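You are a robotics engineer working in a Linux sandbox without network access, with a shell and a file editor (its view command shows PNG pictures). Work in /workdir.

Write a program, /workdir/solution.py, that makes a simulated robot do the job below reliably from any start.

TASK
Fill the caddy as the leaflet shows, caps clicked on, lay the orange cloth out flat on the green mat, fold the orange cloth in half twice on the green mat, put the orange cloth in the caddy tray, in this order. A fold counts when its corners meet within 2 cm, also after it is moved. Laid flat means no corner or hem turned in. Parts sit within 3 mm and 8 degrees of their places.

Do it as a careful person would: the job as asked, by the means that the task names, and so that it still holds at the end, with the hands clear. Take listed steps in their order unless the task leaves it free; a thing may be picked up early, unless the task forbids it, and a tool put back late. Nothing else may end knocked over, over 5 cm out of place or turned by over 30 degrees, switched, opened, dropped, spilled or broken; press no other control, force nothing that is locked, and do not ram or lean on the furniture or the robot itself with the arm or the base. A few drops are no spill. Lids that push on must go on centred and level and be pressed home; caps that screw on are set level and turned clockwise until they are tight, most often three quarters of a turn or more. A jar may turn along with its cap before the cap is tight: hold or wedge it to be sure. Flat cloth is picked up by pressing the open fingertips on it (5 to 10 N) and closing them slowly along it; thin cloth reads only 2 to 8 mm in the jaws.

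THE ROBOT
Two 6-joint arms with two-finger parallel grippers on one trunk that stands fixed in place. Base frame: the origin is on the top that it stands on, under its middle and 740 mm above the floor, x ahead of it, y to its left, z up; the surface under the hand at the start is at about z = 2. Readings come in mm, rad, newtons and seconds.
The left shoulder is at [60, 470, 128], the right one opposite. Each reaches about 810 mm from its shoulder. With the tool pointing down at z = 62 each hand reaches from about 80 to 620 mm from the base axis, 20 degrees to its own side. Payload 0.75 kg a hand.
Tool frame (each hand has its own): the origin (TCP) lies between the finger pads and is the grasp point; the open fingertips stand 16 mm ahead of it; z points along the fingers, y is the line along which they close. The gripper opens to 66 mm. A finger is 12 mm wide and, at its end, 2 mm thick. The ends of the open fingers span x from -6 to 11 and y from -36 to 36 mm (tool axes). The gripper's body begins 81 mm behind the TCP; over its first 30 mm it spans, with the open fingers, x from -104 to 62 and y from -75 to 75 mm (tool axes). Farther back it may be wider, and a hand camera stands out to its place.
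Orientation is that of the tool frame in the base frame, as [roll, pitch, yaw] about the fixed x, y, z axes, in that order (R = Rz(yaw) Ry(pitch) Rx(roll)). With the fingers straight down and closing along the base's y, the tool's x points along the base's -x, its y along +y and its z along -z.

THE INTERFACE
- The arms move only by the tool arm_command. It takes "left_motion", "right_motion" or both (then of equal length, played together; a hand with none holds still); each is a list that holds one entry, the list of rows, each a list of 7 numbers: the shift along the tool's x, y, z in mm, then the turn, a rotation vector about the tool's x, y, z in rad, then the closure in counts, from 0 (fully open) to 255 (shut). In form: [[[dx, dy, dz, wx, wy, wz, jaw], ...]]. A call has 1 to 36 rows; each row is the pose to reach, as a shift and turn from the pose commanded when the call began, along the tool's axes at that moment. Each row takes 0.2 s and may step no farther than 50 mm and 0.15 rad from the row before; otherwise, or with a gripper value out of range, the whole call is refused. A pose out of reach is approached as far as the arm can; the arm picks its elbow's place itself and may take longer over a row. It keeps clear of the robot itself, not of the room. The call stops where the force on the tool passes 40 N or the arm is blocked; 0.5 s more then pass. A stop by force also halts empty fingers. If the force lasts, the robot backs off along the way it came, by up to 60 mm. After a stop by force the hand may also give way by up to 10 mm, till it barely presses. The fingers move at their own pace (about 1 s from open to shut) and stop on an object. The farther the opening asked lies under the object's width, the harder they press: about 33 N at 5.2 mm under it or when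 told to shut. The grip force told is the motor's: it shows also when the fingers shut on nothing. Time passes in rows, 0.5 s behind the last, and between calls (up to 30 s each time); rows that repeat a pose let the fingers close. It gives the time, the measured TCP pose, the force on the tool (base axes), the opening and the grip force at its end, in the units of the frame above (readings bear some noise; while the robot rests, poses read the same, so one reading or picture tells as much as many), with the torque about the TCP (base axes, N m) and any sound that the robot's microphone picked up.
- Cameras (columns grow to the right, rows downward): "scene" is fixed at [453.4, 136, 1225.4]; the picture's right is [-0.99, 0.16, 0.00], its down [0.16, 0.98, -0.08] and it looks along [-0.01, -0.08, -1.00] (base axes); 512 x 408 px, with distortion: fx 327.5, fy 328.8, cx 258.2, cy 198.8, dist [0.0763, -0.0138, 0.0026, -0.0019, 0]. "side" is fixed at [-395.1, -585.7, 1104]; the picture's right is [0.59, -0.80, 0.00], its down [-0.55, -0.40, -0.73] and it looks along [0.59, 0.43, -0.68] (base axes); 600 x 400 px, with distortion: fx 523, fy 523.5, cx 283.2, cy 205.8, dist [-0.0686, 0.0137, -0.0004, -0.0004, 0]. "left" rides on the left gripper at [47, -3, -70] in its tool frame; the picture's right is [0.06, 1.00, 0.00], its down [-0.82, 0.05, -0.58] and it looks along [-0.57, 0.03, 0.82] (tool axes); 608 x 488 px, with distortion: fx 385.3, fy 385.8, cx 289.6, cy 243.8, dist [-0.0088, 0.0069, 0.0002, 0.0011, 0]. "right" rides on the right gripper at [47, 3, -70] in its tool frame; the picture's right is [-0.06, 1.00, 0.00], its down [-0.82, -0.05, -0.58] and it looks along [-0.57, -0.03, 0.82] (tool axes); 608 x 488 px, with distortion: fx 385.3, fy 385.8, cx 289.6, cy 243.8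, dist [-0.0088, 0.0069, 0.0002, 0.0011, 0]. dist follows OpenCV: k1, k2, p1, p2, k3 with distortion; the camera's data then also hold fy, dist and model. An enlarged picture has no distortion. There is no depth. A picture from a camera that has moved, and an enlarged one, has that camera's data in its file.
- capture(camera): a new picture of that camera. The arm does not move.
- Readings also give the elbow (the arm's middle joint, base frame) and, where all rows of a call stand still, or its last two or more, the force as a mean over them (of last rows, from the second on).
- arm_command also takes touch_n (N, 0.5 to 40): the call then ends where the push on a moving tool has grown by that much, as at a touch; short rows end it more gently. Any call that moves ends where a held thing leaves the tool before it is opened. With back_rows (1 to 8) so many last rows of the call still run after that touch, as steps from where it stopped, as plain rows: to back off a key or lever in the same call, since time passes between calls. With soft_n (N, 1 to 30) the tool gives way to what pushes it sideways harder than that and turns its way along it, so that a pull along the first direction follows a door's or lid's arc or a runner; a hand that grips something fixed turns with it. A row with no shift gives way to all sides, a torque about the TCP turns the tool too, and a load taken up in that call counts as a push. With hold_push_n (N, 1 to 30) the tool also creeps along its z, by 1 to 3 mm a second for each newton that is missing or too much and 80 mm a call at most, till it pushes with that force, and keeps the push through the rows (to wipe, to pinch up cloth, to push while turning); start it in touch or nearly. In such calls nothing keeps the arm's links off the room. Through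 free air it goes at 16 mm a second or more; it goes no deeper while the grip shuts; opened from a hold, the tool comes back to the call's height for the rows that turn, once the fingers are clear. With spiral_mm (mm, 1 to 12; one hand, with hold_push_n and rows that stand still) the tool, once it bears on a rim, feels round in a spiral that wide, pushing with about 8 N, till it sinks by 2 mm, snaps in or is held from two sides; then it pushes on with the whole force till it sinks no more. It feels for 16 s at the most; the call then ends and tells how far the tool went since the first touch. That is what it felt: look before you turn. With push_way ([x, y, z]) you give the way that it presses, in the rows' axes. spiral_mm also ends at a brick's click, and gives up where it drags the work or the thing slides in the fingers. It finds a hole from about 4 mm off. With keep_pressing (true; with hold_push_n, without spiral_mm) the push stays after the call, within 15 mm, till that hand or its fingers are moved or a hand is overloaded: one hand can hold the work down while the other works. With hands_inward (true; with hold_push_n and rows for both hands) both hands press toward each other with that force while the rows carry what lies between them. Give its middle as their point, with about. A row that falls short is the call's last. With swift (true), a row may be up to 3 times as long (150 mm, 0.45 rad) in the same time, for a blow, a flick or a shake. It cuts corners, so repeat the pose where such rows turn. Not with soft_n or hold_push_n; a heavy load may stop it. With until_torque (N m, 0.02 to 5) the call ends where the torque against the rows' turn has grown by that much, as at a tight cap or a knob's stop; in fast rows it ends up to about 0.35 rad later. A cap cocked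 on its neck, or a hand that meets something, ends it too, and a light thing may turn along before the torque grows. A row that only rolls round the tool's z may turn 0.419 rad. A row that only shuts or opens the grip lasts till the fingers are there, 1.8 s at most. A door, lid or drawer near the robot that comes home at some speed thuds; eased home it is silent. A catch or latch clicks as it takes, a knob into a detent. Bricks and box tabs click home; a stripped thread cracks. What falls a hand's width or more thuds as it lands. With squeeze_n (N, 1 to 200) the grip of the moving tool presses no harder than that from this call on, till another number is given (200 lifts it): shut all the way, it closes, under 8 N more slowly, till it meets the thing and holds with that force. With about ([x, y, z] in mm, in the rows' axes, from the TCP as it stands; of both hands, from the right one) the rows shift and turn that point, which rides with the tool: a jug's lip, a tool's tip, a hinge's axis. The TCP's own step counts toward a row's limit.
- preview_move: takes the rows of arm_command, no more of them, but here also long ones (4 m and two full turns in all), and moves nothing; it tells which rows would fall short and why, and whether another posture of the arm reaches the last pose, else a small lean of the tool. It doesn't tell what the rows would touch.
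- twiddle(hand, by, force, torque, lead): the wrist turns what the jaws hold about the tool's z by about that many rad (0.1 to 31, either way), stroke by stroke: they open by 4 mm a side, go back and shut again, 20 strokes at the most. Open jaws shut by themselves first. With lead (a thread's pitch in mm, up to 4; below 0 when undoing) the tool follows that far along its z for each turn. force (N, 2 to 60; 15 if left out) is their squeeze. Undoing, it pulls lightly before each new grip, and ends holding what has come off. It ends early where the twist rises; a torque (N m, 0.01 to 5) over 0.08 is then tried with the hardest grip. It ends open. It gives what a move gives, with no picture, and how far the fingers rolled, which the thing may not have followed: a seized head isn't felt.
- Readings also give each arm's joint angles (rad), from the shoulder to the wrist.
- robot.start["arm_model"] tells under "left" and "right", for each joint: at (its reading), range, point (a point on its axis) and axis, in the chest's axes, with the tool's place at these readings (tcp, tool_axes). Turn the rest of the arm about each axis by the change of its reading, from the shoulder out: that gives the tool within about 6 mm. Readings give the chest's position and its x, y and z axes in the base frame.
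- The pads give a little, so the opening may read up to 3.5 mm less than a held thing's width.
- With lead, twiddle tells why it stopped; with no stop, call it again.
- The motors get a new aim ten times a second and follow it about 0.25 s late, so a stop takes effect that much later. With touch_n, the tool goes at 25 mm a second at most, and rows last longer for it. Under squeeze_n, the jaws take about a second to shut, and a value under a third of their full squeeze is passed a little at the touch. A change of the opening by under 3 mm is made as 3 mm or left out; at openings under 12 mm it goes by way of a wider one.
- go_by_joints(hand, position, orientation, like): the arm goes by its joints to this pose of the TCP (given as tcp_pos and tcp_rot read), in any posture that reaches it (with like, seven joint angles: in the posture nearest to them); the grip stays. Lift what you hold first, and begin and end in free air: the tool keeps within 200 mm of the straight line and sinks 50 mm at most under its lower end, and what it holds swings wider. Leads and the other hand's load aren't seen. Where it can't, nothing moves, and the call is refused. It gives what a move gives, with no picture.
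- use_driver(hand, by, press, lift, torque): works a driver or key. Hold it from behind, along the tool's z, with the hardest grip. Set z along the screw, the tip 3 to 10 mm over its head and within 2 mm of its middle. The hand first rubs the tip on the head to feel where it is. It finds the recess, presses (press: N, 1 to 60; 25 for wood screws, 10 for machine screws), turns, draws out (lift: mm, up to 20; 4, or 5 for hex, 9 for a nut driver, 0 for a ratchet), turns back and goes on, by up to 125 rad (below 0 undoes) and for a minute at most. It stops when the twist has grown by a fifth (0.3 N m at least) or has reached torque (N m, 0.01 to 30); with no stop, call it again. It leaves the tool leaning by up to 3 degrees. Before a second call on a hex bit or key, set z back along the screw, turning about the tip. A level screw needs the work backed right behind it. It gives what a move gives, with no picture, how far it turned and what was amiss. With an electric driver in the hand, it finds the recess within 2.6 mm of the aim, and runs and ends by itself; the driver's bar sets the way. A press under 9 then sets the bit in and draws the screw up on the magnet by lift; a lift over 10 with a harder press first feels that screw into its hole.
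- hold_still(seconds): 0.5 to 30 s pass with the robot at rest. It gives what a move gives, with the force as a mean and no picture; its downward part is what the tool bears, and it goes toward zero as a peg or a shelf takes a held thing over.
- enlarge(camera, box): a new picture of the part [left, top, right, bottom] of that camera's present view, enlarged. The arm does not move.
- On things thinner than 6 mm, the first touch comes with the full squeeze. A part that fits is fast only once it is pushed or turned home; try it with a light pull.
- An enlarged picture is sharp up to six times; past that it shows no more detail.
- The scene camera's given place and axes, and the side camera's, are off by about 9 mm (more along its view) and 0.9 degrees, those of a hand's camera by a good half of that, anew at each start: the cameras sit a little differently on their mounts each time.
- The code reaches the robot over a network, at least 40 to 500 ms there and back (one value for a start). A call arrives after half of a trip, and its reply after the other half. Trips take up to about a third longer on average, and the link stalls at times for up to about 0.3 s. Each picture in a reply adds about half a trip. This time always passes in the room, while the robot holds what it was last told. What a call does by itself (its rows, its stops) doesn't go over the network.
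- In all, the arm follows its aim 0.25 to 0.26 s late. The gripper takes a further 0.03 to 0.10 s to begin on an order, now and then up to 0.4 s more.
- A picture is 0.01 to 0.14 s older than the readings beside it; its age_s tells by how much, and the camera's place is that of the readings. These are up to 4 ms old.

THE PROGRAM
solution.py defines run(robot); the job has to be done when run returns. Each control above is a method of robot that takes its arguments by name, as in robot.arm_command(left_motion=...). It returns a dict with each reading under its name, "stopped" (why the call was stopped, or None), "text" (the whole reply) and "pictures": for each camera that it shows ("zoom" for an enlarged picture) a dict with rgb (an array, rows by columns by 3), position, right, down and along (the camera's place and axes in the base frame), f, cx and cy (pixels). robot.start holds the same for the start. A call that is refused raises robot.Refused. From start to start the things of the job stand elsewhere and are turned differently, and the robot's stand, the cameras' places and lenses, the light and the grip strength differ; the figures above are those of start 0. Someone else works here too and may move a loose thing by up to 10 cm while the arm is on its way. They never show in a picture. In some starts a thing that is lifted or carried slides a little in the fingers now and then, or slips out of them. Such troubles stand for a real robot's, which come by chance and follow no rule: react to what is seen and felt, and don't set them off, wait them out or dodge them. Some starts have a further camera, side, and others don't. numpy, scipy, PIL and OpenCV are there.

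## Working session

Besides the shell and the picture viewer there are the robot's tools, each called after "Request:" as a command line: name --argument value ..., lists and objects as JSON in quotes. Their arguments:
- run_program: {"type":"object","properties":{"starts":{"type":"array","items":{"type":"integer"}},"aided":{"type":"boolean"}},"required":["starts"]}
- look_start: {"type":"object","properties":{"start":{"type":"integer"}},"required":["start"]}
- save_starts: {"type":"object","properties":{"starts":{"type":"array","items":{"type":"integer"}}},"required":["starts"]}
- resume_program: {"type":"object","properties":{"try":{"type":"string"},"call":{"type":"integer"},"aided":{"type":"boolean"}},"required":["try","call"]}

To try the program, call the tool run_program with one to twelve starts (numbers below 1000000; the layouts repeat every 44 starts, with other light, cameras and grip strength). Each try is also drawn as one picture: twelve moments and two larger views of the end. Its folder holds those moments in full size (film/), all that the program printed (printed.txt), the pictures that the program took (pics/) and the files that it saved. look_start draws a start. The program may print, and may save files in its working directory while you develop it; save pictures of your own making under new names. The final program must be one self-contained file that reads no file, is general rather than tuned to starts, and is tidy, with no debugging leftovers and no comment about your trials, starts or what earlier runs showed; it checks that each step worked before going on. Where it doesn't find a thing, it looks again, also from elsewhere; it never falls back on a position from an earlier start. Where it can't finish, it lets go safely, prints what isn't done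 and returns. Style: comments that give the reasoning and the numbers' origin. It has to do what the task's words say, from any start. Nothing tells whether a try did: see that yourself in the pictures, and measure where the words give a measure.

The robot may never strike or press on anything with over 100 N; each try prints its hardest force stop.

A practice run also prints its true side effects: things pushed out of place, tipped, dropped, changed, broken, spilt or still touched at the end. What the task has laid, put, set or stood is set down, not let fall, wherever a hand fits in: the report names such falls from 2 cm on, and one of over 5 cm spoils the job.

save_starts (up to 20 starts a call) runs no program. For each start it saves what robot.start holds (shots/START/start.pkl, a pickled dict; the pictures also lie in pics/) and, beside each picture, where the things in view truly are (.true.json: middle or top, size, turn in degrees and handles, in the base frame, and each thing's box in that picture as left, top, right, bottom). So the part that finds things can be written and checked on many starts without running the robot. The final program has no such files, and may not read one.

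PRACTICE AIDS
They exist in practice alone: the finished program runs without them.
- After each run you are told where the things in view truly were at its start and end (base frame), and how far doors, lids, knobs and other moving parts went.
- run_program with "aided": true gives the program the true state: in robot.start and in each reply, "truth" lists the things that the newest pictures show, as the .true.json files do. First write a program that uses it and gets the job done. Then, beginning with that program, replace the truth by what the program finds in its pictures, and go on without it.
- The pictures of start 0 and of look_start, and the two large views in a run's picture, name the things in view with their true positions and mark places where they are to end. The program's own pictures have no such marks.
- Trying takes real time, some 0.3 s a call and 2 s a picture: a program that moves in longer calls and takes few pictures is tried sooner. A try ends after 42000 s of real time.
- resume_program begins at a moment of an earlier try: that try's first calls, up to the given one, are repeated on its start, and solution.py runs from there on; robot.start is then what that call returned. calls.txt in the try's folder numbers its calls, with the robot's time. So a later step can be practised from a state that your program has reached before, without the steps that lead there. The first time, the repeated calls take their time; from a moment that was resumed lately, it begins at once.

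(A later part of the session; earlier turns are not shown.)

```bash
cd /workdir && cat src/a_core.py
```

```text
import copy
import itertools

import cv2
import numpy as np
from scipy.ndimage import binary_fill_holes, distance_transform_edt, gaussian_filter1d, map_coordinates
from scipy.optimize import least_squares
from scipy.spatial.transform import Rotation

# ---------------------------------------------------------------------------
# Geometry.  Lengths are mm and angles rad; a pose is (position, axes as columns).
# ---------------------------------------------------------------------------

X, Y, Z = np.eye(3)


class Trouble(Exception):
    """A step could not be done, and trying on would not help."""


class Setback(Trouble):
    """An attempt went wrong, and another may go better."""


def turn(vector):
    return cv2.Rodrigues(np.asarray(vector, float))[0]


def turn_of(axes):
    return Rotation.from_matrix(axes).as_rotvec()


def unit(vector):
    vector = np.asarray(vector, float)
    return vector / (np.linalg.norm(vector, axis=-1, keepdims=True) + 1e-12)


def length(vector):
    return np.linalg.norm(vector, axis=-1)


def wrap(angle):
    return (angle + np.pi) % (2 * np.pi) - np.pi


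def level(angle):
    """The level unit vector with this bearing."""
    return np.array([np.cos(angle), np.sin(angle), 0.0])


def bearing(vector):
    return np.arctan2(vector[1], vector[0])


def at_height(point, z):
    return np.array([point[0], point[1], z], float)


def tool_axes(heading, lean=0.0, spin=0.0):
    """Fingers down, then leant to point along the heading, then rolled about themselves."""
    return turn(Z * heading) @ turn(-Y * lean) @ np.diag([-1.0, 1.0, -1.0]) @ turn(Z * spin)


def raised(pose, height):
    return pose[0] + height * Z, pose[1]


def between(first, last, share):
    return (first[0] + share * (last[0] - first[0]),
            first[1] @ turn(share * turn_of(first[1].T @ last[1])))


class Camera:
    """A picture with the lens and the pose that it was taken with."""

    def __init__(self, picture):
        self.rgb = picture["rgb"]
        self.smooth = cv2.GaussianBlur(self.rgb.astype(np.float32), (0, 0), 0.7)
        self.position = np.array(picture["position"], float)
        u, _, vt = np.linalg.svd(np.array([picture[k] for k in ("right", "down", "along")], float).T)
        self.axes = u @ vt
        self.focus = np.array([picture["f"], picture.get("fy", picture["f"])], float)
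        self.middle = np.array([picture["cx"], picture["cy"]], float)
        self.dist = np.array(picture.get("dist", [0] * 5), float)

    def placed(self, position, axes):
        other = copy.copy(self)
        other.position, other.axes = position, axes
        return other

    def nudged(self, change):
        return self.placed(self.position + change[:3], turn(change[3:6]) @ self.axes)

    def depth(self, points):
        return (np.asarray(points) - self.position) @ self.axes[:, 2]

    def project(self, points):
        local = (np.asarray(points, float) - self.position) @ self.axes
        # The lens model holds only near the picture, so what lies far outside is pinned there.
        x, y = (np.clip(local[..., k] / np.maximum(local[..., 2], 1e-3), -1.5, 1.5) for k in (0, 1))
        k1, k2, p1, p2, k3 = self.dist
        r2 = x * x + y * y
        gain = 1 + r2 * (k1 + r2 * (k2 + r2 * k3))
        bent = np.stack([x * gain + 2 * p1 * x * y + p2 * (r2 + 2 * x * x),
                         y * gain + p1 * (r2 + 2 * y * y) + 2 * p2 * x * y], -1)
        return bent * self.focus + self.middle

    def sees(self, points, margin=3):
        pixels = self.project(points)
        size = np.array(self.rgb.shape[1::-1])
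        return (self.depth(points) > 20) & np.all((pixels >= margin) & (pixels <= size - 1 - margin), -1)

    def rays(self, pixels):
        matrix = np.array([[self.focus[0], 0, self.middle[0]], [0, self.focus[1], self.middle[1]], [0, 0, 1]])
        pixels = np.asarray(pixels, float)
        flat = cv2.undistortPoints(pixels.reshape(-1, 1, 2), matrix, self.dist).reshape(-1, 2)
        return (np.c_[flat, np.ones(len(flat))] @ self.axes.T).reshape(pixels.shape[:-1] + (3,))

    def on_plane(self, pixels, z):
        rays = self.rays(pixels)
        return self.position + rays * ((z - self.position[2]) / rays[..., 2])[..., None]


def sample(image, pixels, order=1):
    return map_coordinates(image, [pixels[..., 1], pixels[..., 0]], order=order, mode="nearest")


# ---------------------------------------------------------------------------
# One arm: its kinematics, and how the truth and the command differ from its readings.
# ---------------------------------------------------------------------------

# Shoulder to elbow, elbow to wrist, wrist to TCP, the upper arm's kink and the joints' ranges,
# all from robot.start["arm_model"].  Joints: waist, shoulder, elbow, roll, pitch, roll.
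UPPER_ARM, FOREARM, WRIST, KINK = 305.9, 300.0, 199.7, 0.1956
LOWEST = np.array([-3.0, -1.78, 0.20, -3.0, 0.05, -3.0])
HIGHEST = np.array([3.0, 1.21, 3.05, 3.0, 2.15, 3.0])
FLANGE = np.array([[0, 0, 1], [0, 1, 0], [-1, 0, 0.0]])
# A soft joint stops short of its command: by its give times the arm's weight on it (rad per
# kg m) and by its friction (rad).  Both are first guesses; Arm.learn() refines them.
GIVE = np.array([0, -0.018, -0.027, -0.3, 0, 0])
FRICTION = np.array([0.005, 0.010, 0.0105, 0.0035, 0.006, 0.007])
# How much each joint yields to a torque, against the others.
SOFTNESS = np.array([1, 1, 1.5, 4, 4, 4])
# How far each error of an arm is to be expected from zero.  The task's text gives "some
# millimetres and 2 to 6 degrees" at the tool, and 5 mm and half a degree for a hand's camera.
ERROR_SPREAD = np.r_[0.015, [0.03] * 5,     # the joints' zeros
                     0.05, 0.05, 0.1, 0.1,  # bending under weight, shoulder to wrist pitch
                     4, 4, 4, 0.01, 0.01,   # the foot's place and tilt
                     [3.5] * 3, [0.006] * 3]  # the camera on its mount


class Arm:
    def __init__(self, name, start):
        self.name = name
        self.shoulder = np.array(start["arm_model"][name]["point"][1], float) + [0, 0, start["chest position"][2]]
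        self.errors = np.zeros(len(ERROR_SPREAD))
        # The left arm is the right one's mirror image, so three of its joints count backwards.
        self.signs = np.array([-1, 1, 1, -1, 1, -1]) if name == "left" else np.ones(6)
        self.jaw = 0
        self.read(start)
        self.way = np.zeros(6)
        self.lead = np.array([-FRICTION, 0 * FRICTION, FRICTION])
        self.goal = self.q
        self.aim = self.forward(self.q + GIVE * self.weight(self.q))
        self.aim_known = False
        self.target = None
        # The camera's mount as the task's text gives it: pitched by 35 degrees, rolled by 0.06 rad.
        roll = turn(Z * (-0.06 if name == "left" else 0.06))
        self.mount = (roll @ [47.0, 0, -70.0], roll @ turn(-Y * np.radians(35)) @ turn(Z * np.pi / 2))
        self.lens = Camera(start["pictures"][name])
        self.sightings, self.tips = [], None

    def read(self, reply):
        self.reading = (np.array(reply[self.name + "_tcp_pos"], float),
                        Rotation.from_euler("xyz", reply[self.name + "_tcp_rot"]).as_matrix())
        self.q = np.array(reply[self.name + "_joint angles"])[[0, 1, 3, 4, 5, 6]] * self.signs
        self.width = reply[self.name + "_width"]
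        self.force = np.array(reply[self.name + "_wrist_force"], float)

    def links(self, q):
        """The tool's pose, and each joint's axis and a point on it."""
        waist = turn(Z * q[0])
        upper = waist @ turn(Y * (q[1] + KINK - np.pi / 2))
        fore = upper @ turn(Y * (q[2] - KINK))
        rolled = fore @ turn(X * q[3])
        hand = rolled @ turn(Y * q[4]) @ turn(X * q[5])
        elbow = self.shoulder + UPPER_ARM * upper[:, 0]
        wrist = elbow + FOREARM * fore[:, 0]
        return ((wrist + WRIST * hand[:, 0], hand @ FLANGE),
                np.array([Z, waist[:, 1], waist[:, 1], fore[:, 0], rolled[:, 1], hand[:, 0]]),
                np.array([self.shoulder, self.shoulder, elbow, wrist, wrist, wrist]))

    def forward(self, q):
        return self.links(q)[0]

    def inverse(self, pose):
        """The joints for a pose, with the wrist bent the way that it starts; None out of reach."""
        position, axes = pose
        wrist = position - WRIST * axes[:, 2] - self.shoulder
        cosine = (wrist @ wrist - UPPER_ARM ** 2 - FOREARM ** 2) / (2 * UPPER_ARM * FOREARM)
        if abs(cosine) > 1:
            return None
        bend = np.arccos(cosine)
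        rise = (np.arctan2(wrist[2], np.hypot(wrist[0], wrist[1]))
                + np.arctan2(FOREARM * np.sin(bend), UPPER_ARM + FOREARM * np.cos(bend)))
        m = (turn(Z * bearing(wrist)) @ turn(Y * (bend - rise))).T @ axes @ FLANGE.T
        return np.array([bearing(wrist), np.pi / 2 - rise - KINK, bend + KINK, np.arctan2(m[1, 0], -m[2, 0]),
                         np.arccos(np.clip(m[0, 0], -1, 1)), np.arctan2(m[0, 1], m[0, 2])])

    def weight(self, q):
        """The arm's weight as a moment about each joint (kg m), from rough masses of its links."""
        (position, axes), joint_axes, points = self.links(q)
        centres = np.array([(points[1] + points[2]) / 2, (points[2] + points[3]) / 2, points[3],
                            position - 90 * axes[:, 2]])
        masses = np.array([1.0, 0.9, 0.3, 0.8]) * (np.array([2, 3, 5, 6]) > np.arange(6)[:, None])
        arms = masses @ centres - masses.sum(1)[:, None] * points
        return (arms[:, 0] * joint_axes[:, 1] - arms[:, 1] * joint_axes[:, 0]) / 1000

    def joint_errors(self, q):
        return self.errors[:6] + np.r_[0, self.errors[6:10], 0] * self.weight(q)

    def truly(self, q):
        """Where the tool truly is when the joints read q."""
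        position, axes = self.forward(q + self.joint_errors(q))
        tilt = turn([self.errors[13], self.errors[14], 0])
        return self.shoulder + self.errors[10:13] + tilt @ (position - self.shoulder), tilt @ axes

    def joints_for(self, pose):
        """What the joints have to read for the tool to be truly at this pose; None out of reach."""
        tilt = turn([self.errors[13], self.errors[14], 0]).T
        true_q = self.inverse((self.shoulder + tilt @ (pose[0] - self.shoulder - self.errors[10:13]), tilt @ pose[1]))
        if true_q is None:
            return None
        q = true_q - self.joint_errors(true_q - self.errors[:6])
        return q if np.all((q > LOWEST) & (q < HIGHEST)) else None

    def reaches(self, pose, elbow=0.45):
        """Whether the pose can be had with elbow and wrist bent; straight, they fall short of commands."""
        q = self.joints_for(pose)
        return q is not None and q[2] > elbow and q[4] > 0.22

    def read_camera(self, camera):
        """A picture's own pose is free of the readings' noise, so it gives the joints best."""
        axes = camera.axes @ self.mount[1].T
        q = self.inverse((camera.position - axes @ self.mount[0], axes))
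        if q is not None and np.abs(q - self.q).max() < 0.1:
            self.q = q

    def true_mount(self, errors=None):
        errors = self.errors if errors is None else errors
        return self.mount[0] + errors[15:18], turn(errors[18:21]) @ self.mount[1]

    def eye(self, pose):
        """The hand camera's pose when the tool is at this one."""
        offset, axes = self.true_mount()
        return pose[0] + pose[1] @ offset, pose[1] @ axes

    def eye_slopes(self, q):
        """How the hand camera shifts and turns with each of the arm's errors, as columns."""
        pose, joint_axes, points = self.links(q + self.joint_errors(q))
        eye, none = self.eye(pose)[0], np.zeros((3, 3))
        joints = np.c_[np.cross(joint_axes, eye - points), joint_axes].T
        tilts = np.c_[np.cross([X, Y], eye - self.shoulder), [X, Y]].T
        return np.c_[joints, (joints * self.weight(q))[:, 1:5], np.r_[np.eye(3), none], tilts,
                     np.r_[pose[1], none], np.r_[none, pose[1]]]

    @property
    def pose(self):
        return self.truly(self.q)

    def heading(self, point):
        return bearing(np.asarray(point)[:2] - self.shoulder[:2])

    def sinking_way(self):
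        """The way to shift the command so that the soft joints press straight down and don't wander."""
        (position, _), joint_axes, points = self.links(self.q)
        slopes = np.cross(joint_axes, position - points)
        # Friction holds part of the load, so that about 0.7 of the springs' give shows.
        return unit(0.7 * unit(-(SOFTNESS * slopes[:, 2]) @ slopes) - 0.3 * Z)

    def command_for(self, q):
        """The pose to command so that the joints go on to q, given the way that each goes."""
        change = q - self.goal
        self.way = np.where(np.abs(change) > 3e-4, np.sign(change), self.way)
        self.goal = np.where(np.abs(change) > 3e-4, q, self.goal)
        self.aim_q = q + GIVE * self.weight(q) + self.lead[self.way.astype(int) + 1, np.arange(6)]
        return self.forward(self.aim_q)

    def learn(self, start_q):
        """After a free move: what is left to the goal corrects the command or the joints' leads."""
        short = self.goal - self.q
        if not self.aim_known:
            # Pressing shifts the command by an amount that isn't told, but doesn't turn it.
            self.aim = (self.aim[0] + self.reading[0] - self.forward(self.goal)[0], self.aim[1])
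            self.aim_known = True
        elif np.abs(short).max() < 0.04:
            moved = np.abs(self.q - start_q) > 0.001
            self.lead[self.way.astype(int) + 1, np.arange(6)] += 0.6 * short * moved
            usual = np.outer([-1, 0, 1], FRICTION)
            self.lead = usual + np.clip(self.lead - usual, -0.015, 0.015)
```

```bash
cd /workdir && cat src/c_rig.py
```

```text
# ---------------------------------------------------------------------------
# The robot as a whole: moving its arms to true poses, and looking.
# ---------------------------------------------------------------------------

ROW_TIME, ROWS_A_CALL = 0.2, 36
SHUT, FULL_WIDTH = 255, 66.0
# Views of a point from which an arm's errors can be told apart, as
# (heading away from the arm's own, lean, spin, distance).
CALIBRATION_VIEWS = [(0, 0.0, 0, 400), (0.45, 0.35, 0.3, 280), (0, 0.0, 0.9, 260), (0, 0.55, 0, 270),
                     (-0.45, 0.3, -0.3, 250), (0, 0.0, -0.9, 260)]


def jaw_for(width):
    return int(round(np.clip(SHUT * (1 - width / FULL_WIDTH), 0, SHUT)))


def jaw_steps(arm, count):
    """Even steps to the opening asked for.  Under 12 mm the gripper follows no small steps, so that part is one."""
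    jaws = np.linspace(jaw_for(arm.width), arm.jaw, count + 1)[1:]
    return np.where(jaws > jaw_for(13), max(arm.jaw, jaw_for(13)), jaws)


class Rig:
    def __init__(self, robot):
        self.robot = robot
        self.left, self.right = Arm("left", robot.start), Arm("right", robot.start)
        self.arms = (self.left, self.right)
        self.fixed_cameras = [name for name in ("scene", "side") if name in robot.start["pictures"]]
        self.caddy = self.mat = self.landmarks = None
        self.surveyed, self.heard = False, []

    def rows_for(self, arm, poses):
        """What the joints have to read at each of these true poses."""
        plan = [arm.joints_for(pose) for pose in poses]
        if any(q is None for q in plan):
            raise Setback("the %s hand cannot reach %s" % (arm.name, poses[-1][0].round()))
        return plan

    def move(self, paths, speed=190.0, turning=0.55, jaws=None, rest=0, free=True, **options):
        """Takes each arm's tool through its list of true poses along straight lines, in step.

        Speed is in mm/s and turning in rad/s.  `free` says that nothing pushes on the tools, so
        that where they end tells of the joints' friction.
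        """
        corners = {arm: [arm.target or arm.pose] + list(path) for arm, path in paths.items()}
        poses = {arm: [] for arm in paths}
        for k in range(len(next(iter(paths.values())))):
            seconds = max(max(length(c[k + 1][0] - c[k][0]) / speed,
                              length(turn_of(c[k][1].T @ c[k + 1][1])) / turning) for c in corners.values())
            count = max(1, int(np.ceil(seconds / ROW_TIME)))
            for arm, c in corners.items():
                poses[arm] += [between(c[k], c[k + 1], (n + 1) / count) for n in range(count)]
        plans = {arm: self.rows_for(arm, poses[arm] + poses[arm][-1:] * rest) for arm in paths}
        for arm, path in paths.items():
            arm.target = path[-1]
        return self.play(plans, jaws, free, **options)

    def swing(self, goals, jaws=None):
        """Takes each arm to a true pose by turning its joints evenly, which no wrist can snag on."""
        ends = {arm: self.rows_for(arm, [pose])[0] for arm, pose in goals.items()}
        count = 1 + int(max(np.abs(q - arm.q).max() for arm, q in ends.items()) / 0.12)
        for arm, pose in goals.items():
            arm.target = pose
        return self.play({arm: list(np.linspace(arm.q, q, count + 1)[1:]) for arm, q in ends.items()}, jaws)

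    def play(self, plans, jaws=None, free=True, **options):
        """Sends each arm through its list of joint readings; returns the last reply."""
        before = {arm: arm.q for arm in plans}
        for arm, jaw in (jaws or {}).items():
            arm.jaw = jaw
        steps = {arm: [(arm.forward(arm.q), arm.aim)] + [(arm.forward(q), arm.command_for(q)) for q in plan]
                 for arm, plan in plans.items()}
        rows = {arm: [] for arm in plans}
        for k in range(1, len(next(iter(steps.values())))):
            # A row may step 50 mm and 0.15 rad at the most; a longer one is cut up.
            count = 1 + int(max(max(length(s[k][1][0] - s[k - 1][1][0]) / 48,
                                    length(turn_of(s[k - 1][1][1].T @ s[k][1][1])) / 0.135) for s in steps.values()))
            for arm, s in steps.items():
                rows[arm] += [tuple(between(a, b, (n + 1) / count) for a, b in zip(s[k - 1], s[k]))
                              for n in range(count)]
        first, total = 0, len(next(iter(rows.values())))
        while first < total:
            # Beyond 1.4 rad from a call's start, rotation vectors step farther than their turns do.
            last = first + 1
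            while last < min(total, first + ROWS_A_CALL) and all(
                    length(turn_of(arm.aim[1].T @ rows[arm][last][1][1])) < 1.4 for arm in rows):
                last += 1
            reply = self.send({arm: rows[arm][first:last] for arm in rows}, **options)
            first = total if reply["stopped"] else last
        for arm in plans:
            if free and not reply["stopped"]:
                arm.learn(before[arm])
        return reply

    def send(self, rows, gradually=False, **options):
        """One call.  Rows are (reading expected, pose commanded) for each arm.

        The fingers are told their new opening at once, or gradually over the rows.
        """
        motions = {}
        for arm, steps in rows.items():
            position, axes = arm.aim
            jaws = jaw_steps(arm, len(steps)) if gradually else [arm.jaw] * len(steps)
            motions[arm.name + "_motion"] = [[
                [*map(float, axes.T @ (aim[0] - position)), *map(float, turn_of(axes.T @ aim[1])), int(round(jaw))]
                for (_, aim), jaw in zip(steps, jaws)]]
        reply = self.robot.arm_command(**motions, **options)
        self.heard.append(str(reply.get("heard", "")))
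        if "hand out of reach" in reply["text"] and not reply["stopped"] and any(
                np.abs(motion)[..., :6].max() > 1e-6 for motion in motions.values()):
            reply["stopped"] = "out of reach"
        for arm in self.arms:
            arm.read(reply)
        for arm, steps in rows.items():
            expected, arm.aim = steps[-1]
            if "is now the measured one" in (reply["stopped"] or "") and "touch_n" not in options:
                arm.aim = arm.reading
            elif reply["stopped"]:
                # The robot has put the command where the tool got to, which only the readings tell.
                expected, aim = min(steps, key=lambda step: length(step[0][0] - arm.reading[0])
                                    + 100 * length(turn_of(step[0][1].T @ arm.reading[1])))
                arm.aim = (aim[0] + arm.reading[0] - expected[0], aim[1])
            elif "hold_push_n" in options:
                ahead = arm.aim[1] @ options.get("push_way", Z)
                arm.aim = (arm.aim[0] + ahead * (ahead @ (arm.reading[0] - expected[0])), arm.aim[1])
            else:
                continue
            arm.goal, arm.target, arm.aim_known = arm.q, None, False
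        if reply["stopped"] and "touch_n" not in options and "spiral_mm" not in options:
            raise Setback("a move was stopped: " + reply["stopped"])
        return reply

    def stay(self, jaws, rows=1, **options):
        """Works the fingers and leaves the commanded poses as they are."""
        for arm, jaw in jaws.items():
            arm.jaw = jaw
        return self.send({arm: [(arm.reading, arm.aim)] * rows for arm in jaws}, **options)

    def settle(self, arms, within=1.5, tries=3):
        """Repeats the last pose until the tools stand that near to it."""
        for _ in range(tries):
            off = [arm for arm in arms if length(arm.pose[0] - arm.target[0]) > within]
            if not off:
                return
            for arm in off:
                arm.goal = arm.q
            self.move({arm: [arm.target] for arm in off})

    def ease_in(self, arm, pose):
        """Comes down on a pose from 20 mm above it, and returns the picture taken there.

        Every joint gets a run-up well beyond its friction, always from the same side.  So the tool
        ends within about half a millimetre of where it did the time before.
        """
        q, above = self.rows_for(arm, [pose, raised(pose, 20)])
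        above = np.where(np.abs(q - above) < 0.002, q, above)
        # What the way down lacks of that is made up beforehand, up there, where nothing is near.
        extra = np.where(q > above, 1, -1) * np.maximum(0.012 + FRICTION - np.abs(q - above), 0)
        arm.target = pose
        self.play({arm: [above] + [above - share * extra for share in (1, 1, 0.5)]
                   + list(np.linspace(above, q, 6))}, free=False)
        return self.picture(arm)

    def ease_on(self, arm, depth):
        """Goes straight down from where the tool is.  Joints that would barely move are left stuck."""
        change = self.rows_for(arm, [raised(arm.pose, -depth)])[0] - arm.q
        shares = np.linspace(0, 1, 4 + int(depth / 6))[1:]
        self.play({arm: [arm.goal + share * change * (np.abs(change) > 0.0015) for share in shares]}, free=False)
        arm.target = None

    def picture(self, arm):
        """A picture from the hand's camera, with the pose that the camera truly has."""
        camera = Camera(self.robot.capture(camera=arm.name)["pictures"][arm.name])
        arm.read_camera(camera)
        return camera.placed(*arm.eye(arm.pose))

    def learn_from(self, arm, camera):
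        """Refines the arm's errors by the landmarks in its newest picture, and places that anew."""
        span, slack = (0.14, 15) if not arm.sightings else (0.05, 8) if len(arm.sightings) < 4 else (0.012, 3)
        seen = Sighting(camera, self.landmarks, span, slack)
        if seen.good:
            arm.sightings.append((arm.q, seen))
            calibrate(self.arms, self.landmarks, 0.01 if self.surveyed else 100)
        return camera.placed(*arm.eye(arm.pose))

    def look(self, arm):
        return self.learn_from(arm, self.picture(arm))

    def view_of(self, arm, point, aside=0.0, lean=0.0, spin=0.0, distance=300.0, high=0.2):
        """The tool's pose that shows the point `high` rad above the picture's middle, clear of the fingers."""
        axes = tool_axes(arm.heading(point) + aside, lean, spin)
        sight = axes @ arm.mount[1] @ unit([0, -np.tan(high), 1])
        return np.asarray(point) - distance * sight - axes @ arm.mount[0], axes

    def home(self, arm):
        """A pose above the table in front of the arm's shoulder, out of the other arm's way."""
        inward = -np.sign(arm.shoulder[1])
        return at_height(arm.shoulder + 250 * level(0.3 * inward), 280), tool_axes(0.3 * inward)

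    def fix_aim(self, arm):
        """Makes the commanded pose known: rows go from it, and go_by_joints alone sets it outright."""
        arm.goal = arm.q
        aim = arm.command_for(arm.q)
        try:
            reply = self.robot.go_by_joints(hand=arm.name, position=aim[0].tolist(),
                                            orientation=Rotation.from_matrix(aim[1]).as_euler("xyz").tolist(),
                                            like=np.insert(arm.q * arm.signs, 2, 0).tolist())
        except self.robot.Refused:
            return
        arm.read(reply)
        arm.aim, arm.aim_known, arm.goal, arm.target = aim, not reply["stopped"], arm.q, None

    def rise(self, arms, height=240):
        """Lifts the hands straight up, as near to this height as they can."""
        paths = {}
        for arm in arms:
            place, axes = arm.pose
            poses = [(at_height(place, max(place[2], z)), axes) for z in np.arange(height, 0, -20)]
            paths[arm] = [next((pose for pose in poses if arm.reaches(pose)), arm.pose)]
            arm.target = None
        self.move(paths, free=False)

    def go_home(self, arms):
        self.rise(arms)
        for arm in arms:
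            self.fix_aim(arm)
        self.swing({arm: self.home(arm) for arm in arms})

    def find_station(self, rough):
        """Finds caddy and mat with the left hand's camera.  The caddy so found anchors the frame."""
        for view in CALIBRATION_VIEWS:
            self.swing({self.left: self.view_of(self.left, at_height(rough.place, 10) - 30 * Y, *view[:3], 400)})
            camera = self.picture(self.left)
            self.caddy = find_caddy(camera)
            seen = self.caddy and Sighting(camera, [self.caddy], 0.1, 25)
            self.mat = seen and seen.good and find_mat(seen.camera, self.caddy)
            if self.mat:
                self.mat.loose, self.landmarks = 8.0, [self.caddy, self.mat]
                self.learn_from(self.left, camera)
                return
        raise Trouble("the caddy and the mat were not found")

    def survey(self):
        """Finds the mat and the caddy, and calibrates both arms on them."""
        self.go_home(self.arms)
        for name in self.fixed_cameras:
            rough = find_caddy(Camera(self.robot.capture(camera=name)["pictures"][name]))
            if rough:
                break
        else:
            raise Trouble("no fixed camera shows the caddy")
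        self.find_station(rough)
        for arm in self.arms:
            # The caddy has the most edges; where it is out of reach, the arm's side of the mat serves.
            middle = self.mat.world([0, np.sign(arm.shoulder[1]) * 130, 0])
            point = self.caddy.world([90, -50, 10]) if arm is self.left else self.mat.world([60, 90, 0])
            pictures = []
            for view in CALIBRATION_VIEWS[arm is self.left:]:
                poses = [self.view_of(arm, target, *view) for target in (point, middle)]
                self.swing({arm: poses[0] if arm.reaches(poses[0], 0.6) else poses[1]})
                pictures.append(self.look(arm).rgb)
            # The last view is of the mat alone, against which the black fingertips stand out.
            self.swing({arm: self.view_of(arm, middle, 0, 0.15, 0, 300)})
            camera = self.picture(arm)
            arm.tips = find_tips(arm, pictures + [camera.rgb])
            self.learn_from(arm, camera)
            if len(arm.sightings) < 4 or arm.tips is None:
                raise Trouble("the %s hand's camera could not be calibrated" % arm.name)
            self.swing({arm: self.home(arm)})
            self.mat.loose = 0.5
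        # The caddy is loose: from here on it is tracked, and only the mat still serves for calibration.
        self.surveyed = self.caddy.stale = True
        self.caddy = self.mat.caddy = Caddy(self.caddy.place)
```

```bash
cd /workdir && cat src/g_fold.py; cat src/dev.py src/devk.py x30.py mk.sh dry4.py
```

```text
# ---------------------------------------------------------------------------
# Folding the cloth and putting it away.
#
# A cloth that hangs from the line of its fold has its halves level by their own weight, so the
# first fold is made by lifting it there and laying it down from its hems.  A pinch from above takes
# only the top layer of two; so for the second fold one hand raises the near end by the fold that
# it still holds, the other gets a finger under both corners, and they turn that end over like a page.
# ---------------------------------------------------------------------------

FLAT_LEAN = 1.0  # with the jaws wide open, the gripper's body then just clears the table


def upper_side(axes):
    """The way from the lower finger to the upper one."""
    return axes[:, 1] * np.sign(axes[2, 1])


def lower_finger_at(point, axes, width):
    return tip_pose(point + (width / 2 + 1) * upper_side(axes), axes)


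def lower_finger_of(arm):
    return tip_of(arm) - (arm.width / 2 + 1) * upper_side(arm.pose[1])


class Folding(Flattening):
    def __init__(self, rig):
        super().__init__(rig)
        # Folded once, the cloth lies along the mat's x, where each arm reaches both its ends.
        self.middle = self.mat.world([-29, min(-90 - self.mat.place[1], 10), CLOTH_TOP])

    def trim(self, arms, within=2.5):
        """Shifts the commands by what the tools lack of their targets; unlike settle() it learns nothing from that."""
        for _ in range(3):
            rows = {arm: [(arm.forward(arm.goal), arm.aim)] for arm in arms if length(arm.pose[0] - arm.target[0]) > within}
            if not rows:
                return
            for arm in rows:
                arm.aim = (arm.aim[0] + 0.8 * (arm.pose[0] - arm.target[0]), arm.aim[1])
            self.rig.send(rows)

    def shift_and_grip(self, orders):
        """Each hand works its fingers evenly while it goes to a pose; orders are (pose, jaw)."""
        rows = {}
        for arm, (pose, arm.jaw) in orders.items():
            plan = self.rig.rows_for(arm, [between(arm.target or arm.pose, pose, share) for share in np.linspace(0.2, 1, 6)])
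            rows[arm], arm.target = [(arm.forward(q), arm.command_for(q)) for q in plan], pose
        self.rig.send(rows, gradually=True)

    def trailing(self, arm, tip, axes, tilt):
        """The pose with the fingers tilted toward the cloth that trails to the right, as far as they can be."""
        for angle in np.arange(tilt, -0.01, -0.05):
            pose = tip_pose(tip, turn(-self.along * angle) @ axes)
            if arm.reaches(pose, 0.7):
                return pose
        return self.eased(arm, tip, turn(-self.along * tilt * (arm is self.rig.left)) @ axes)

    def fold_first(self, outline):
        """Returns the outline of the cloth folded once.  The left hand still holds the fold's near end."""
        rig, right = self.rig, self.rig.right
        far_left, far_right, near_right, near_left = outline.corners(X)
        near, far = (near_left + near_right) / 2, (far_left + far_right) / 2
        line = unit(far - near)
        spots = {}
        for arm, end, inward in zip(rig.arms, (near, far), (line, -line)):
            tip = outline.edge(end, inward) + 11 * inward
            spots[arm] = tip, needed(self.hand_at(arm, tip, bearing(-line), True))[1]
        self.hover({arm: self.facing(arm, *spot) for arm, spot in spots.items()})
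        for arm, inward in zip(rig.arms, (line, -line)):
            # The close look tells how far the hem is; where its middle is, the corners told better.
            tip, axes = spots[arm]
            spots[arm] = Outline([rig.picture(arm)], tip, 120).edge(tip - 11 * inward, inward, 14) + 11 * inward, axes
        missed = rig.arms
        for width in (33, 39, 45):
            missed = self.pinch({arm: spots[arm] for arm in missed}, width)
            if not missed:
                break
            self.lift(missed, 35)
        else:
            raise Setback("the pinch missed the cloth")
        self.lift(rig.arms, 45)
        middle, span = (spots[right][0] + spots[rig.left][0]) / 2, length(spots[right][0] - spots[rig.left][0])
        end, angle = self.middle + 55 * self.left_way, wrap(bearing(self.along) - bearing(line))

        def go(steps, **options):
            rig.move({arm: [self.trailing(arm, at_height(place, z) + side * span / 2 * turn(Z * angle * share) @ line,
                                          tool_axes(bearing(-line) + angle * share), tilt) for place, z, share, tilt in steps]
                      for arm, side in zip(rig.arms, (-1, 1))}, speed=105, free=False, **options)

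        # The hems touch down with the hands at 125 mm.  They are brought in at a glancing angle and
        # then drawn along, so that no corner stays turned under.
        reach = (end[1] + 262)
        steps = [(end - back * self.left_way, z, 1, tilt) for back, z, tilt in
                 ((reach, 158, 0.4), (reach - 18, 133, 0.45), (reach - 62, 110, 0.5), (reach - 165, 30, 0.6), (0, 15, 0.6))]
        go([(middle + 0.15 * (steps[0][0] - middle), 160, 0, 0), ((middle + steps[0][0]) / 2, 165, 0.5, 0.2), steps[0]], rest=3)
        self.note("hang")
        go(steps[1:])
        self.note("laid")
        place, axes = right.pose
        right.target = None
        self.shift_and_grip({right: ((place + 12 * self.left_way, axes), jaw_for(30))})
        self.lift([right], 110)
        views = (rig.view_of(right, self.middle, 0, lean, 0, 420, 0.15) for lean in np.arange(0, 0.9, 0.1))
        rig.swing({right: next(pose for pose in views if right.reaches(pose, 0.6))}, jaws={right: 0})
        return Outline([rig.look(right)], self.middle)

    def fold_second(self, outline):
        rig, left, right = self.rig, self.rig.left, self.rig.right
        _, far_corner, near_corner, _ = outline.corners(X)
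        along = unit(far_corner - near_corner)
        inward = np.cross(Z, along)
        # The raised end comes forward by so much that it doesn't draw the rest along, and toward the
        # corners by so much that its hem stays all but taut.
        fold_start, fold_axes = at_height(tip_of(left) - 18 * inward + 22 * along, 70), left.pose[1]
        left.target = None
        rig.move({left: [tip_pose(fold_start, fold_axes)]}, speed=60, free=False)
        self.trim([left], 5)
        outline = Outline([rig.picture(right)], self.middle)
        far_fold, far_corner, near_corner = (outline.farthest(way) for way in (along + inward, along - inward, -along - inward))
        self.shot("lifted %s" % np.round([far_fold[:2], far_corner[:2], near_corner[:2]]).tolist())
        # The right hand leans away from the left one throughout: a turn in the cloth's plane would warp it.
        upright = turn(along * 0.42) @ tool_axes(bearing(along), 0, -np.pi / 2)
        flat = turn(-inward * FLAT_LEAN) @ upright

        def finger(depth, aside, z):
            return lower_finger_at(at_height(near_corner + depth * along + aside * inward, z), flat, FULL_WIDTH)

        rig.swing({right: finger(-35, -50, 70)}, jaws={right: 0})
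        rig.move({right: [finger(-25, 10, 25), finger(-8, 58, 8)]}, speed=110)
        self.trim([right])
        self.shot("before", right)
        for pose in (finger(20, 58, 6), finger(20, 30, 6)):
            rig.move({right: [pose]}, speed=50, free=False)
            self.trim([right])
            self.shot("slid", right)
        corner_start = at_height(near_corner + 20 * along + 28 * inward, 16)
        self.shift_and_grip({right: (tip_pose(corner_start, flat), SHUT)})
        self.shot("clamped", right)
        if right.width < HELD:
            raise Setback("the fingers missed the corners")
        held = tip_of(right) - near_corner
        fold_end = at_height(far_fold - 13 * along - 17 * inward, 20)
        corner_end = at_height(far_corner - (held @ along - 4) * along + (held @ inward - 3) * inward, 15)
        paths = {left: [], right: []}
        for share in np.linspace(0, 1, 11)[1:]:
            rise, turned = np.sin(np.pi * share), min(1, 1.6 * share)
            paths[left].append(self.eased(left, fold_start + share * (fold_end - fold_start) + rise * (62 * Z + 12 * inward),
                                          fold_axes @ turn(-Z * np.pi * turned)))
            axes = turn(inward * FLAT_LEAN * min(1, 1.3 * share)) @ flat
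            paths[right].append(self.eased(right, corner_start + share * (corner_end - corner_start) + rise * 82 * Z, axes))
        rig.move(paths, speed=90, turning=0.8, free=False)
        self.trim(rig.arms, 3)
        self.shot("over %s" % np.round([fold_end[:2], corner_end[:2]]).tolist(), right, left)
        if min(left.width, right.width) < HELD:
            raise Setback("the cloth slipped out")
        # The left hand's lower finger stays between the layers while it opens.  The right hand's
        # near finger stays too, and then strokes the corners down, which stand up in front of it.
        fold_axes, stroking = left.target[1], turn(-inward * 0.2) @ right.target[1]
        self.shift_and_grip({left: (lower_finger_at(fold_end, fold_axes, 22), jaw_for(22)),
                             right: (lower_finger_at(corner_end, stroking, 36), jaw_for(36))})
        self.shot("open", right)
        rig.move({left: [lower_finger_at(fold_end + step, fold_axes, 22) for step in (24 * inward + 8 * Z, 40 * inward + 70 * Z)],
                  right: [lower_finger_at(corner_end + 22 * along - 14 * inward + z * Z, stroking, 36) for z in (0, 90)]},
                 speed=60, free=False)
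        self.shot("off", right)
        for arm in rig.arms:
            rig.fix_aim(arm)

    def is_folded(self, outline, size):
        """Whether the outline is a full rectangle of this size; a layer that is off would make it larger."""
        measured = outline.box(X)[1]
        self.note("box %s fill %.3f hidden %d" % (measured.round(), outline.area / measured.prod(), outline.hidden), outline)
        return np.all(np.abs(measured - size) < self.fold_slack) and outline.area > 0.8 * measured.prod()

    def carry(self, outline):
        """The left hand takes the second fold, which ties all layers together, and tows the cloth into the tray."""
        rig, arm, caddy = self.rig, self.rig.left, self.rig.caddy
        _, _, near_right, near_left = outline.corners(X)
        tail = outline.box(X)[0][:, 0]

        def hand(tail):
            """The fingers close across the fold, the outer one lower.  For the reach's sake they lean along it too."""
            return turn(Z * bearing(tail)) @ turn(-Y * 0.45) @ turn(-X * 0.35 * tail[0] ** 2) @ tool_axes(np.pi / 2)

        edge = outline.edge((near_right + near_left) / 2, tail)
        for depth in (26, 32, 38):
            self.hover({arm: drawn_back((edge, hand(tail)), 110)})
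            edge = Outline([rig.picture(arm)], edge, 120).edge(edge, tail, 20)
            # The outer finger slides on the mat, and pushes the edge up against the inner one, which stays.
            self.touch({arm: (edge + (depth - 8) / 2 * tail + 8 * Z, hand(tail))}, (depth + 8) / 0.9, 4)
            self.shot("down", arm)
            self.slide({arm: ((depth + 8) / 2 * tail, SHUT)}, 4, 11)
            if arm.width > HELD:
                break
            self.lift([arm], 35)
        else:
            raise Setback("the pinch missed the cloth")
        self.shot("pinched", arm)
        self.lift([arm], 10)
        way, tray = caddy.axes[:, 1], caddy.world(TRAY_MIDDLE)
        route = [tip_of(arm)] + [at_height(tray + ahead * way + aside * X, z) for ahead, aside, z in
                                 (((edge - tray) @ way + 25, -30, 18), (-190, -16, 20), (-125, -8, 46), (-70, -5, 46), (20, -5, 32), (58, -12, 14))]
        path = []
        for start, end in zip(route, route[1:]):
            count = 1 + int(length(end - start) / 25)
            for k in range(count):
                # The hand turns as the cloth does, which follows it like a trailer 200 mm long.
                tail = unit(at_height(200 * tail - (end - start) / count, 0))
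                path.append(tip_pose(start + (k + 1) / count * (end - start), hand(tail)))
        rig.move({arm: path}, speed=100, free=False)
        self.trim([arm], 4)
        self.shot("in", arm)
        rig.stay({arm: jaw_for(30)}, rows=3)
        rig.move({arm: [raised(path[-1], 40), raised(path[-1], 130)]}, speed=80, free=False)
        self.shot("off", arm)
        rig.fix_aim(arm)

    def fold(self, around):
        """Returns the outline of the cloth, folded twice.  A fold that came out badly is laid flat again."""
        for _ in range(self.fold_tries):
            outline = self.flatten(around)
            self.note("flat", outline)
            around = self.middle
            try:
                outline = self.fold_first(outline)
                if self.is_folded(outline, (CLOTH_SIDE, CLOTH_SIDE / 2)):
                    self.fold_second(outline)
                    outline = self.find(around + 69 * X)
                    if self.is_folded(outline, CLOTH_SIDE / 2):
                        return outline
            except Setback as setback:
                self.note("setback %s" % setback)
            self.let_go()
        raise Trouble("the cloth could not be folded neatly")


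# ---- dev only ----
import builtins, pickle, time, traceback
np.set_printoptions(suppress=True,linewidth=200,precision=1)
def print(*a):
    with open('out.txt','a') as f: builtins.print(*a,file=f)
class Spy:
    def __init__(s,robot):
        s._r=robot; s.start=robot.start; s.Refused=robot.Refused; s.log=[]; s.t0=time.time(); s.last=robot.start; s.truth={}; s.npic=0; s.quiet=False
        s.note(robot.start); s.my=s.truth['green mat']['top'][1] if 'green mat' in s.truth else None
    def note(s,r):
        T=r.get('truth') or []
        for t in (T['things'] if isinstance(T,dict) else T): s.truth[t['name']]=t
    def __getattr__(s,k):
        f=getattr(s._r,k)
        def g(**kw):
            r=f(**kw); s.note(r)
            d={a:v for a,v in r.items() if a!='pictures'}; d.update(call=k,kw=kw,wall=time.time()-s.t0); s.log.append(d)
            if 'time_s' in r: s.last=r
            if k=='go_by_joints' and not s.quiet: print(f"  #{len(s.log)} t={r['time_s']} gbj {kw['hand']}",np.array(r[kw['hand']+'_tcp_pos'])-kw['position'],r['stopped'])
            if k=='arm_command' and not s.quiet:
                o={a:v for a,v in kw.items() if 'motion' not in a}
                for h in ('left','right'):
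                    if h+'_motion' in kw:
                        arm=getattr(DEV['rig'],h); arm.read(r); p=arm.pose[0]; m=kw[h+'_motion'][0]
                        print(f"  #{len(s.log)} t={r['time_s']} w={time.time()-s.t0:.0f} {h[0]} n={len(m)} jaw={m[-1][6]} p={p} err={(p-arm.target[0]) if arm.target else ''} F={r[h+'_wrist_force']} wd={r[h+'_width']} {o or ''}")
            if r.get('stopped'): print(f'     #{len(s.log)} TEXT',r['stopped'][:160])
            if 'heard' in r: print(f'     #{len(s.log)} SOUND',r['heard'])
            return r
        return g
DEV={}
def tw(p):
    """true base frame -> my frame"""
    rig=DEV['rig']; return rig.mat.world(np.array(p,float)-[374,rig.robot.my,0])
def tcloth(tag=''):
    c=DEV['rig'].robot.truth['orange cloth']; C=tw(c['own_corners'])
    if tag: print('  CLOTH',tag,C.round().astype(int).tolist(),c['lies_open'],c['top_z'])
    return C
def film(name,P,half=260):
    rig=DEV['rig']; r=rig.robot
    if name not in rig.fixed_cameras: return
    c=Camera(r.start['pictures'][name]); u=c.project(np.array(P,float)); k=half*c.focus[0]/c.depth(P); H,W=c.rgb.shape[:2]
    r.enlarge(camera=name,box=[int(v) for v in (max(0,u[0]-k*W/H),max(0,u[1]-k),min(W,u[0]+k*W/H),min(H,u[1]+k))])
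_lf=Rig.learn_from
def _learn_from(self,arm,camera):
    n=len(arm.sightings); c=_lf(self,arm,camera)
    if len(arm.sightings)>n:
        s=arm.sightings[-1][1]; d=s.change[:3]+np.cross(s.change[3:6],arm.pose[0]-s.camera.position)
        print(f'  #{len(self.robot.log)} sight {arm.name} n={s.count} share={s.share:.2f} tip moved {d} rot {length(s.change[3:6])*57.3:.2f}')
    else: print(f'  #{len(self.robot.log)} no sighting {arm.name}')
    return c
Rig.learn_from=_learn_from
def dev_run(robot,job):
    spy=Spy(robot); rig=DEV['rig']=Rig(spy)
    try: job(rig)
    except Exception: print(traceback.format_exc())
    finally: pickle.dump(spy.log,open('log.pkl','wb'))
def save_outline(o,tag,marks=()):
    """plan picture of an outline + its cameras, for offline work"""
    C=tcloth(); n=len(DEV['rig'].robot.log)+DEV.get('base',0); save_state()
    pickle.dump(dict(cams=[{k:v for k,v in c.__dict__.items() if k!="smooth"} for c in o.cameras],around=o.origin+330,C=C,mat=DEV['rig'].mat.place,tag=tag,marks=marks),open(f'o{n:03d}.pkl','wb'))
def save_state():
    rig=DEV['rig']; keep=lambda o,drop:{k:v for k,v in o.__dict__.items() if k not in drop}
    pickle.dump(dict(arms=[dict(keep(a,('sightings','lens')),sightings=[(q,dict(equations=s.equations,places=s.places,pose=(s.camera.position,s.camera.axes))) for q,s in a.sightings]) for a in rig.arms],
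        mat=rig.mat.place,anchor=rig.landmarks[0].place,caddy=rig.caddy.place,empty=rig.caddy.empty,my=rig.robot.my,truth=rig.robot.truth),open(f's{len(rig.robot.log)+DEV.get("base",0):03d}.pkl','wb'))
def resume_run(robot,job,run,call):
    import types
    st=pickle.load(open(f'/workdir/runs/{run}/s{call:03d}.pkl','rb')); start=pickle.load(open(f'/workdir/shots/{int(run.split("start")[1])%44}/start.pkl','rb'))
    spy=Spy(robot); spy.start=start; spy.truth=st['truth']; spy.my=st['my']; rig=DEV['rig']=Rig(spy); DEV['base']=call
    rig.caddy=Caddy(st['caddy']); rig.caddy.empty=st['empty']; rig.mat=Mat(st['mat'],rig.caddy); rig.mat.loose=.5; rig.surveyed=True; an=Caddy(st.get('anchor',st['caddy'])); an.stale=True; rig.landmarks=[an,rig.mat]
    for a,d in zip(rig.arms,st['arms']):
        a.__dict__.update(d); a.sightings=[(q,types.SimpleNamespace(equations=s['equations'],places=s['places'],camera=a.lens.placed(*s['pose']))) for q,s in d['sightings']]
    try: job(rig)
    except Exception: print(traceback.format_exc())
    finally: pickle.dump(spy.log,open('log.pkl','wb'))


# ---- dev: cloth notes ----
def _cnote(self,tag,o=None,pair=()):
    rig=self.rig; r=rig.robot
    if 'orange cloth' in r.truth:
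        c=r.truth['orange cloth']; C=tw(c['own_corners']); t=f"{C.round().astype(int).tolist()} {c['lies_open']} {c['top_z']}"
    else: C=np.zeros((4,3)); t=''
    extra=' '.join('c%d:%.0f/%.2f'%(np.argmin(length(C-v.place)),length(C-v.place).min(),v.belief) for v in pair)
    print(f"K #{len(r.log)+DEV.get('base',0)} t={r.last.get('time_s',0):.0f} w={time.time()-r.t0:.0f} |{tag} {extra}| {[a.width for a in rig.arms]} |{t}")
    if o is not None and not DEV.get('dry'):
        n=len(r.log)+DEV.get('base',0); save_state()
        pickle.dump(dict(cams=[{k:v for k,v in c.__dict__.items() if k!="smooth"} for c in o.cameras],around=o.origin+330,C=C,mat=rig.mat.place,tag=tag,marks=[(v.place,v.place) for v in pair]),open(f'o{n:03d}.pkl','wb'))
ClothHands.note=_cnote
Flattening.trail_force=0; Flattening.wipe_width=14; Flattening.rounds=12; Folding.fold_slack=40; Folding.fold_tries=1
def _shot(self,tag,*arms):
    if DEV.get('shots',1):
        for a in arms: self.rig.picture(a)
    self.note(tag+' '+' '.join(str(tip_of(a).round().astype(int)).replace(' ',',') for a in self.rig.arms))
ClothHands.shot=_shot
def job(rig):
    r=rig.robot; r.quiet=True; rig.survey(); save_state(); rig.caddy.empty=set(); w=Folding(rig)
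    k=int(abs(r.start['right_tcp_pos'][0])*10)
    w.trail_force=[0,5][k%2]; w.wipe_width=[14,30][k//2%2]; print('VARIANT',w.trail_force,w.wipe_width)
    o=w.fold(rig.mat.world([0,-330,0])); w.carry(o); o=w.look(rig.caddy.world(TRAY_MIDDLE)); w.note('end',o)
def run(robot): dev_run(robot,job)
#!/bin/bash
# usage: mk.sh xN.py  -> solution.py (dev build)
cat src/[a-z]_*.py src/dev.py src/devc.py src/devk.py "$@" > solution.py && python3 -c "import ast;ast.parse(open('solution.py').read())"
"""kinematic dry run of the cloth work on synthetic pictures: python3 dry4.py [rims]"""
import sys,os,types,builtins,pickle,time,traceback
src=open('/workdir/solution.py').read(); G={}; exec(src,G); globals().update(G); print=builtins.print; G['print']=print
os.makedirs('/tmp/dry',exist_ok=True); os.chdir('/tmp/dry'); S={}
def play(self,plans,jaws=None,free=True,**o):
    for arm,plan in plans.items():
        Q=np.array([arm.q]+list(plan)); st=np.abs(np.diff(Q,axis=0)).max(); arm.q=arm.goal=Q[-1]; g=[S['w'].gap(arm.truly(q)) for q in Q[1:]]
        if Q[1:,2].min()<.5 or np.abs(Q[1:,4]).min()<.2 or st>.35 or (min(g)<6 and S['tag'] not in('pinched','in')):
            print('  WARN',S['tag'],arm.name,(arm.truly(Q[1+np.argmin(g)])[0]).round(),'elbow %.2f pitch %.2f step %.2f gap %.0f'%(Q[1:,2].min(),np.abs(Q[1:,4]).min(),st,min(g)))
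    from scipy.spatial import cKDTree
    n=len(next(iter(plans.values()))); d=999
    for k in range(n):
        P=[a.truly(plans[a][k] if a in plans else a.q) for a in self.arms]
        if length(P[0][0]-P[1][0])<400:
            P=[p[0]+HAND@p[1].T for p in P]; d=min(d,cKDTree(P[0]).query(P[1])[0].min())
    if d<15: print('  HANDS',S['tag'],round(d))
    return dict(stopped=None,text='')
def picture(s,a):
    c=a.lens.placed(*a.eye(a.pose)); im=np.zeros((488,608,3),np.uint8); im[:]=(70,150,90); cv2.fillPoly(im,[c.project(S['poly'][c.depth(S['poly'])>30]).astype(np.int32)],(220,130,40)); c.rgb=im; return c
def send(s,rows,**k):
    for a,r in rows.items():
        if 'push_way' in k and abs((a.aim[1]@k['push_way'])[2])<.5: continue
    return dict(stopped=None,text='')
Arm.width=property(lambda s:2.,lambda s,v:None); Rig.play=play; Rig.send=send; Rig.fix_aim=lambda s,a:None; Rig.settle=lambda *a,**k:None; Rig.picture=picture; Rig.look=picture
def note(s,tag,o=None,pair=()):
    S['tag']=tag[:12]
    if pair: S['pair']=tag+' '+' '.join('c%d:%.0f/%.2f'%(np.argmin(length(S['C']-v.place)),length(S['C']-v.place).min(),v.belief) for v in pair)
ClothHands.note=note
def rect(c,u,a,b):
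    v=np.cross(Z,u); K=[c+u*a/2*i+v*b/2*j for i,j in((1,1),(1,-1),(-1,-1),(-1,1),(1,1))]; return np.vstack([np.linspace(K[k],K[k+1],30) for k in range(4)])
def make(my):
    rig=Rig(types.SimpleNamespace(start=pickle.load(open('/workdir/shots/0/start.pkl','rb')),Refused=KeyError)); rig.caddy=Caddy((337,my+320,0)); rig.mat=Mat((374,my,0),rig.caddy)
    S['tag']='home'; w=S['w']=Folding(rig); rig.go_home(rig.arms); return rig,w
def attempt(name,f):
    S['tag']=name
    try: f()
    except Trouble as e: print("  TROUBLE",name,S["tag"],e,[f.lineno for f in traceback.extract_tb(e.__traceback__)],traceback.extract_tb(e.__traceback__)[-2].line[:90])
if len(sys.argv)==1:
  for my in (-40,-90,-140):
    rig,w=make(my)
    for dx,a in ((0,0),(18,.12),(-18,-.12)):
        print(my,dx,a); S['poly']=rect(w.spot+dx*X,level(a),276,276); S['C']=S['poly'][:120:30]; o=w.look(w.spot); attempt('smooth',lambda:w.smooth(o)); attempt('fold1',lambda:w.fold_first(o))
        attempt('lay',lambda:w.lay(o,w.plan_lay(o,w.vertices(o))))
        S['poly']=rect(w.middle+dx/2*X,turn(Z*a/2)@w.askew,140,276); o=w.look(w.middle); attempt('fold2',lambda:w.fold_second(o))
        S['poly']=rect(w.middle-27*X+13*Y+dx/2*X,level(a/2),140,140); o=w.look(w.middle); attempt('carry',lambda:w.carry(o)); attempt('trail',lambda:w.trail(o,w.vertices(o)))
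else:
  for f,rim,V,area,C,tag in pickle.load(open('/workdir/cache_o.pkl','rb')):
    rig,w=make(round(pickle.load(open('/workdir/'+f,'rb'))['mat'][1]/50+.8)*50-40); S['poly']=rim; S['C']=C; S['pair']='trail'; o=w.look(rim.mean(0)); t=time.time(); vs=w.vertices(o)
    pp=area>24000 and w.plan_lay(o,vs); print(f[5:-4].replace('_start',':'),area//1000,S['pair'],'%.1fs'%(time.time()-t) if time.time()-t>2 else '')
    attempt('go',lambda:w.lay(o,pp) if pp else w.trail(o,vs))
```

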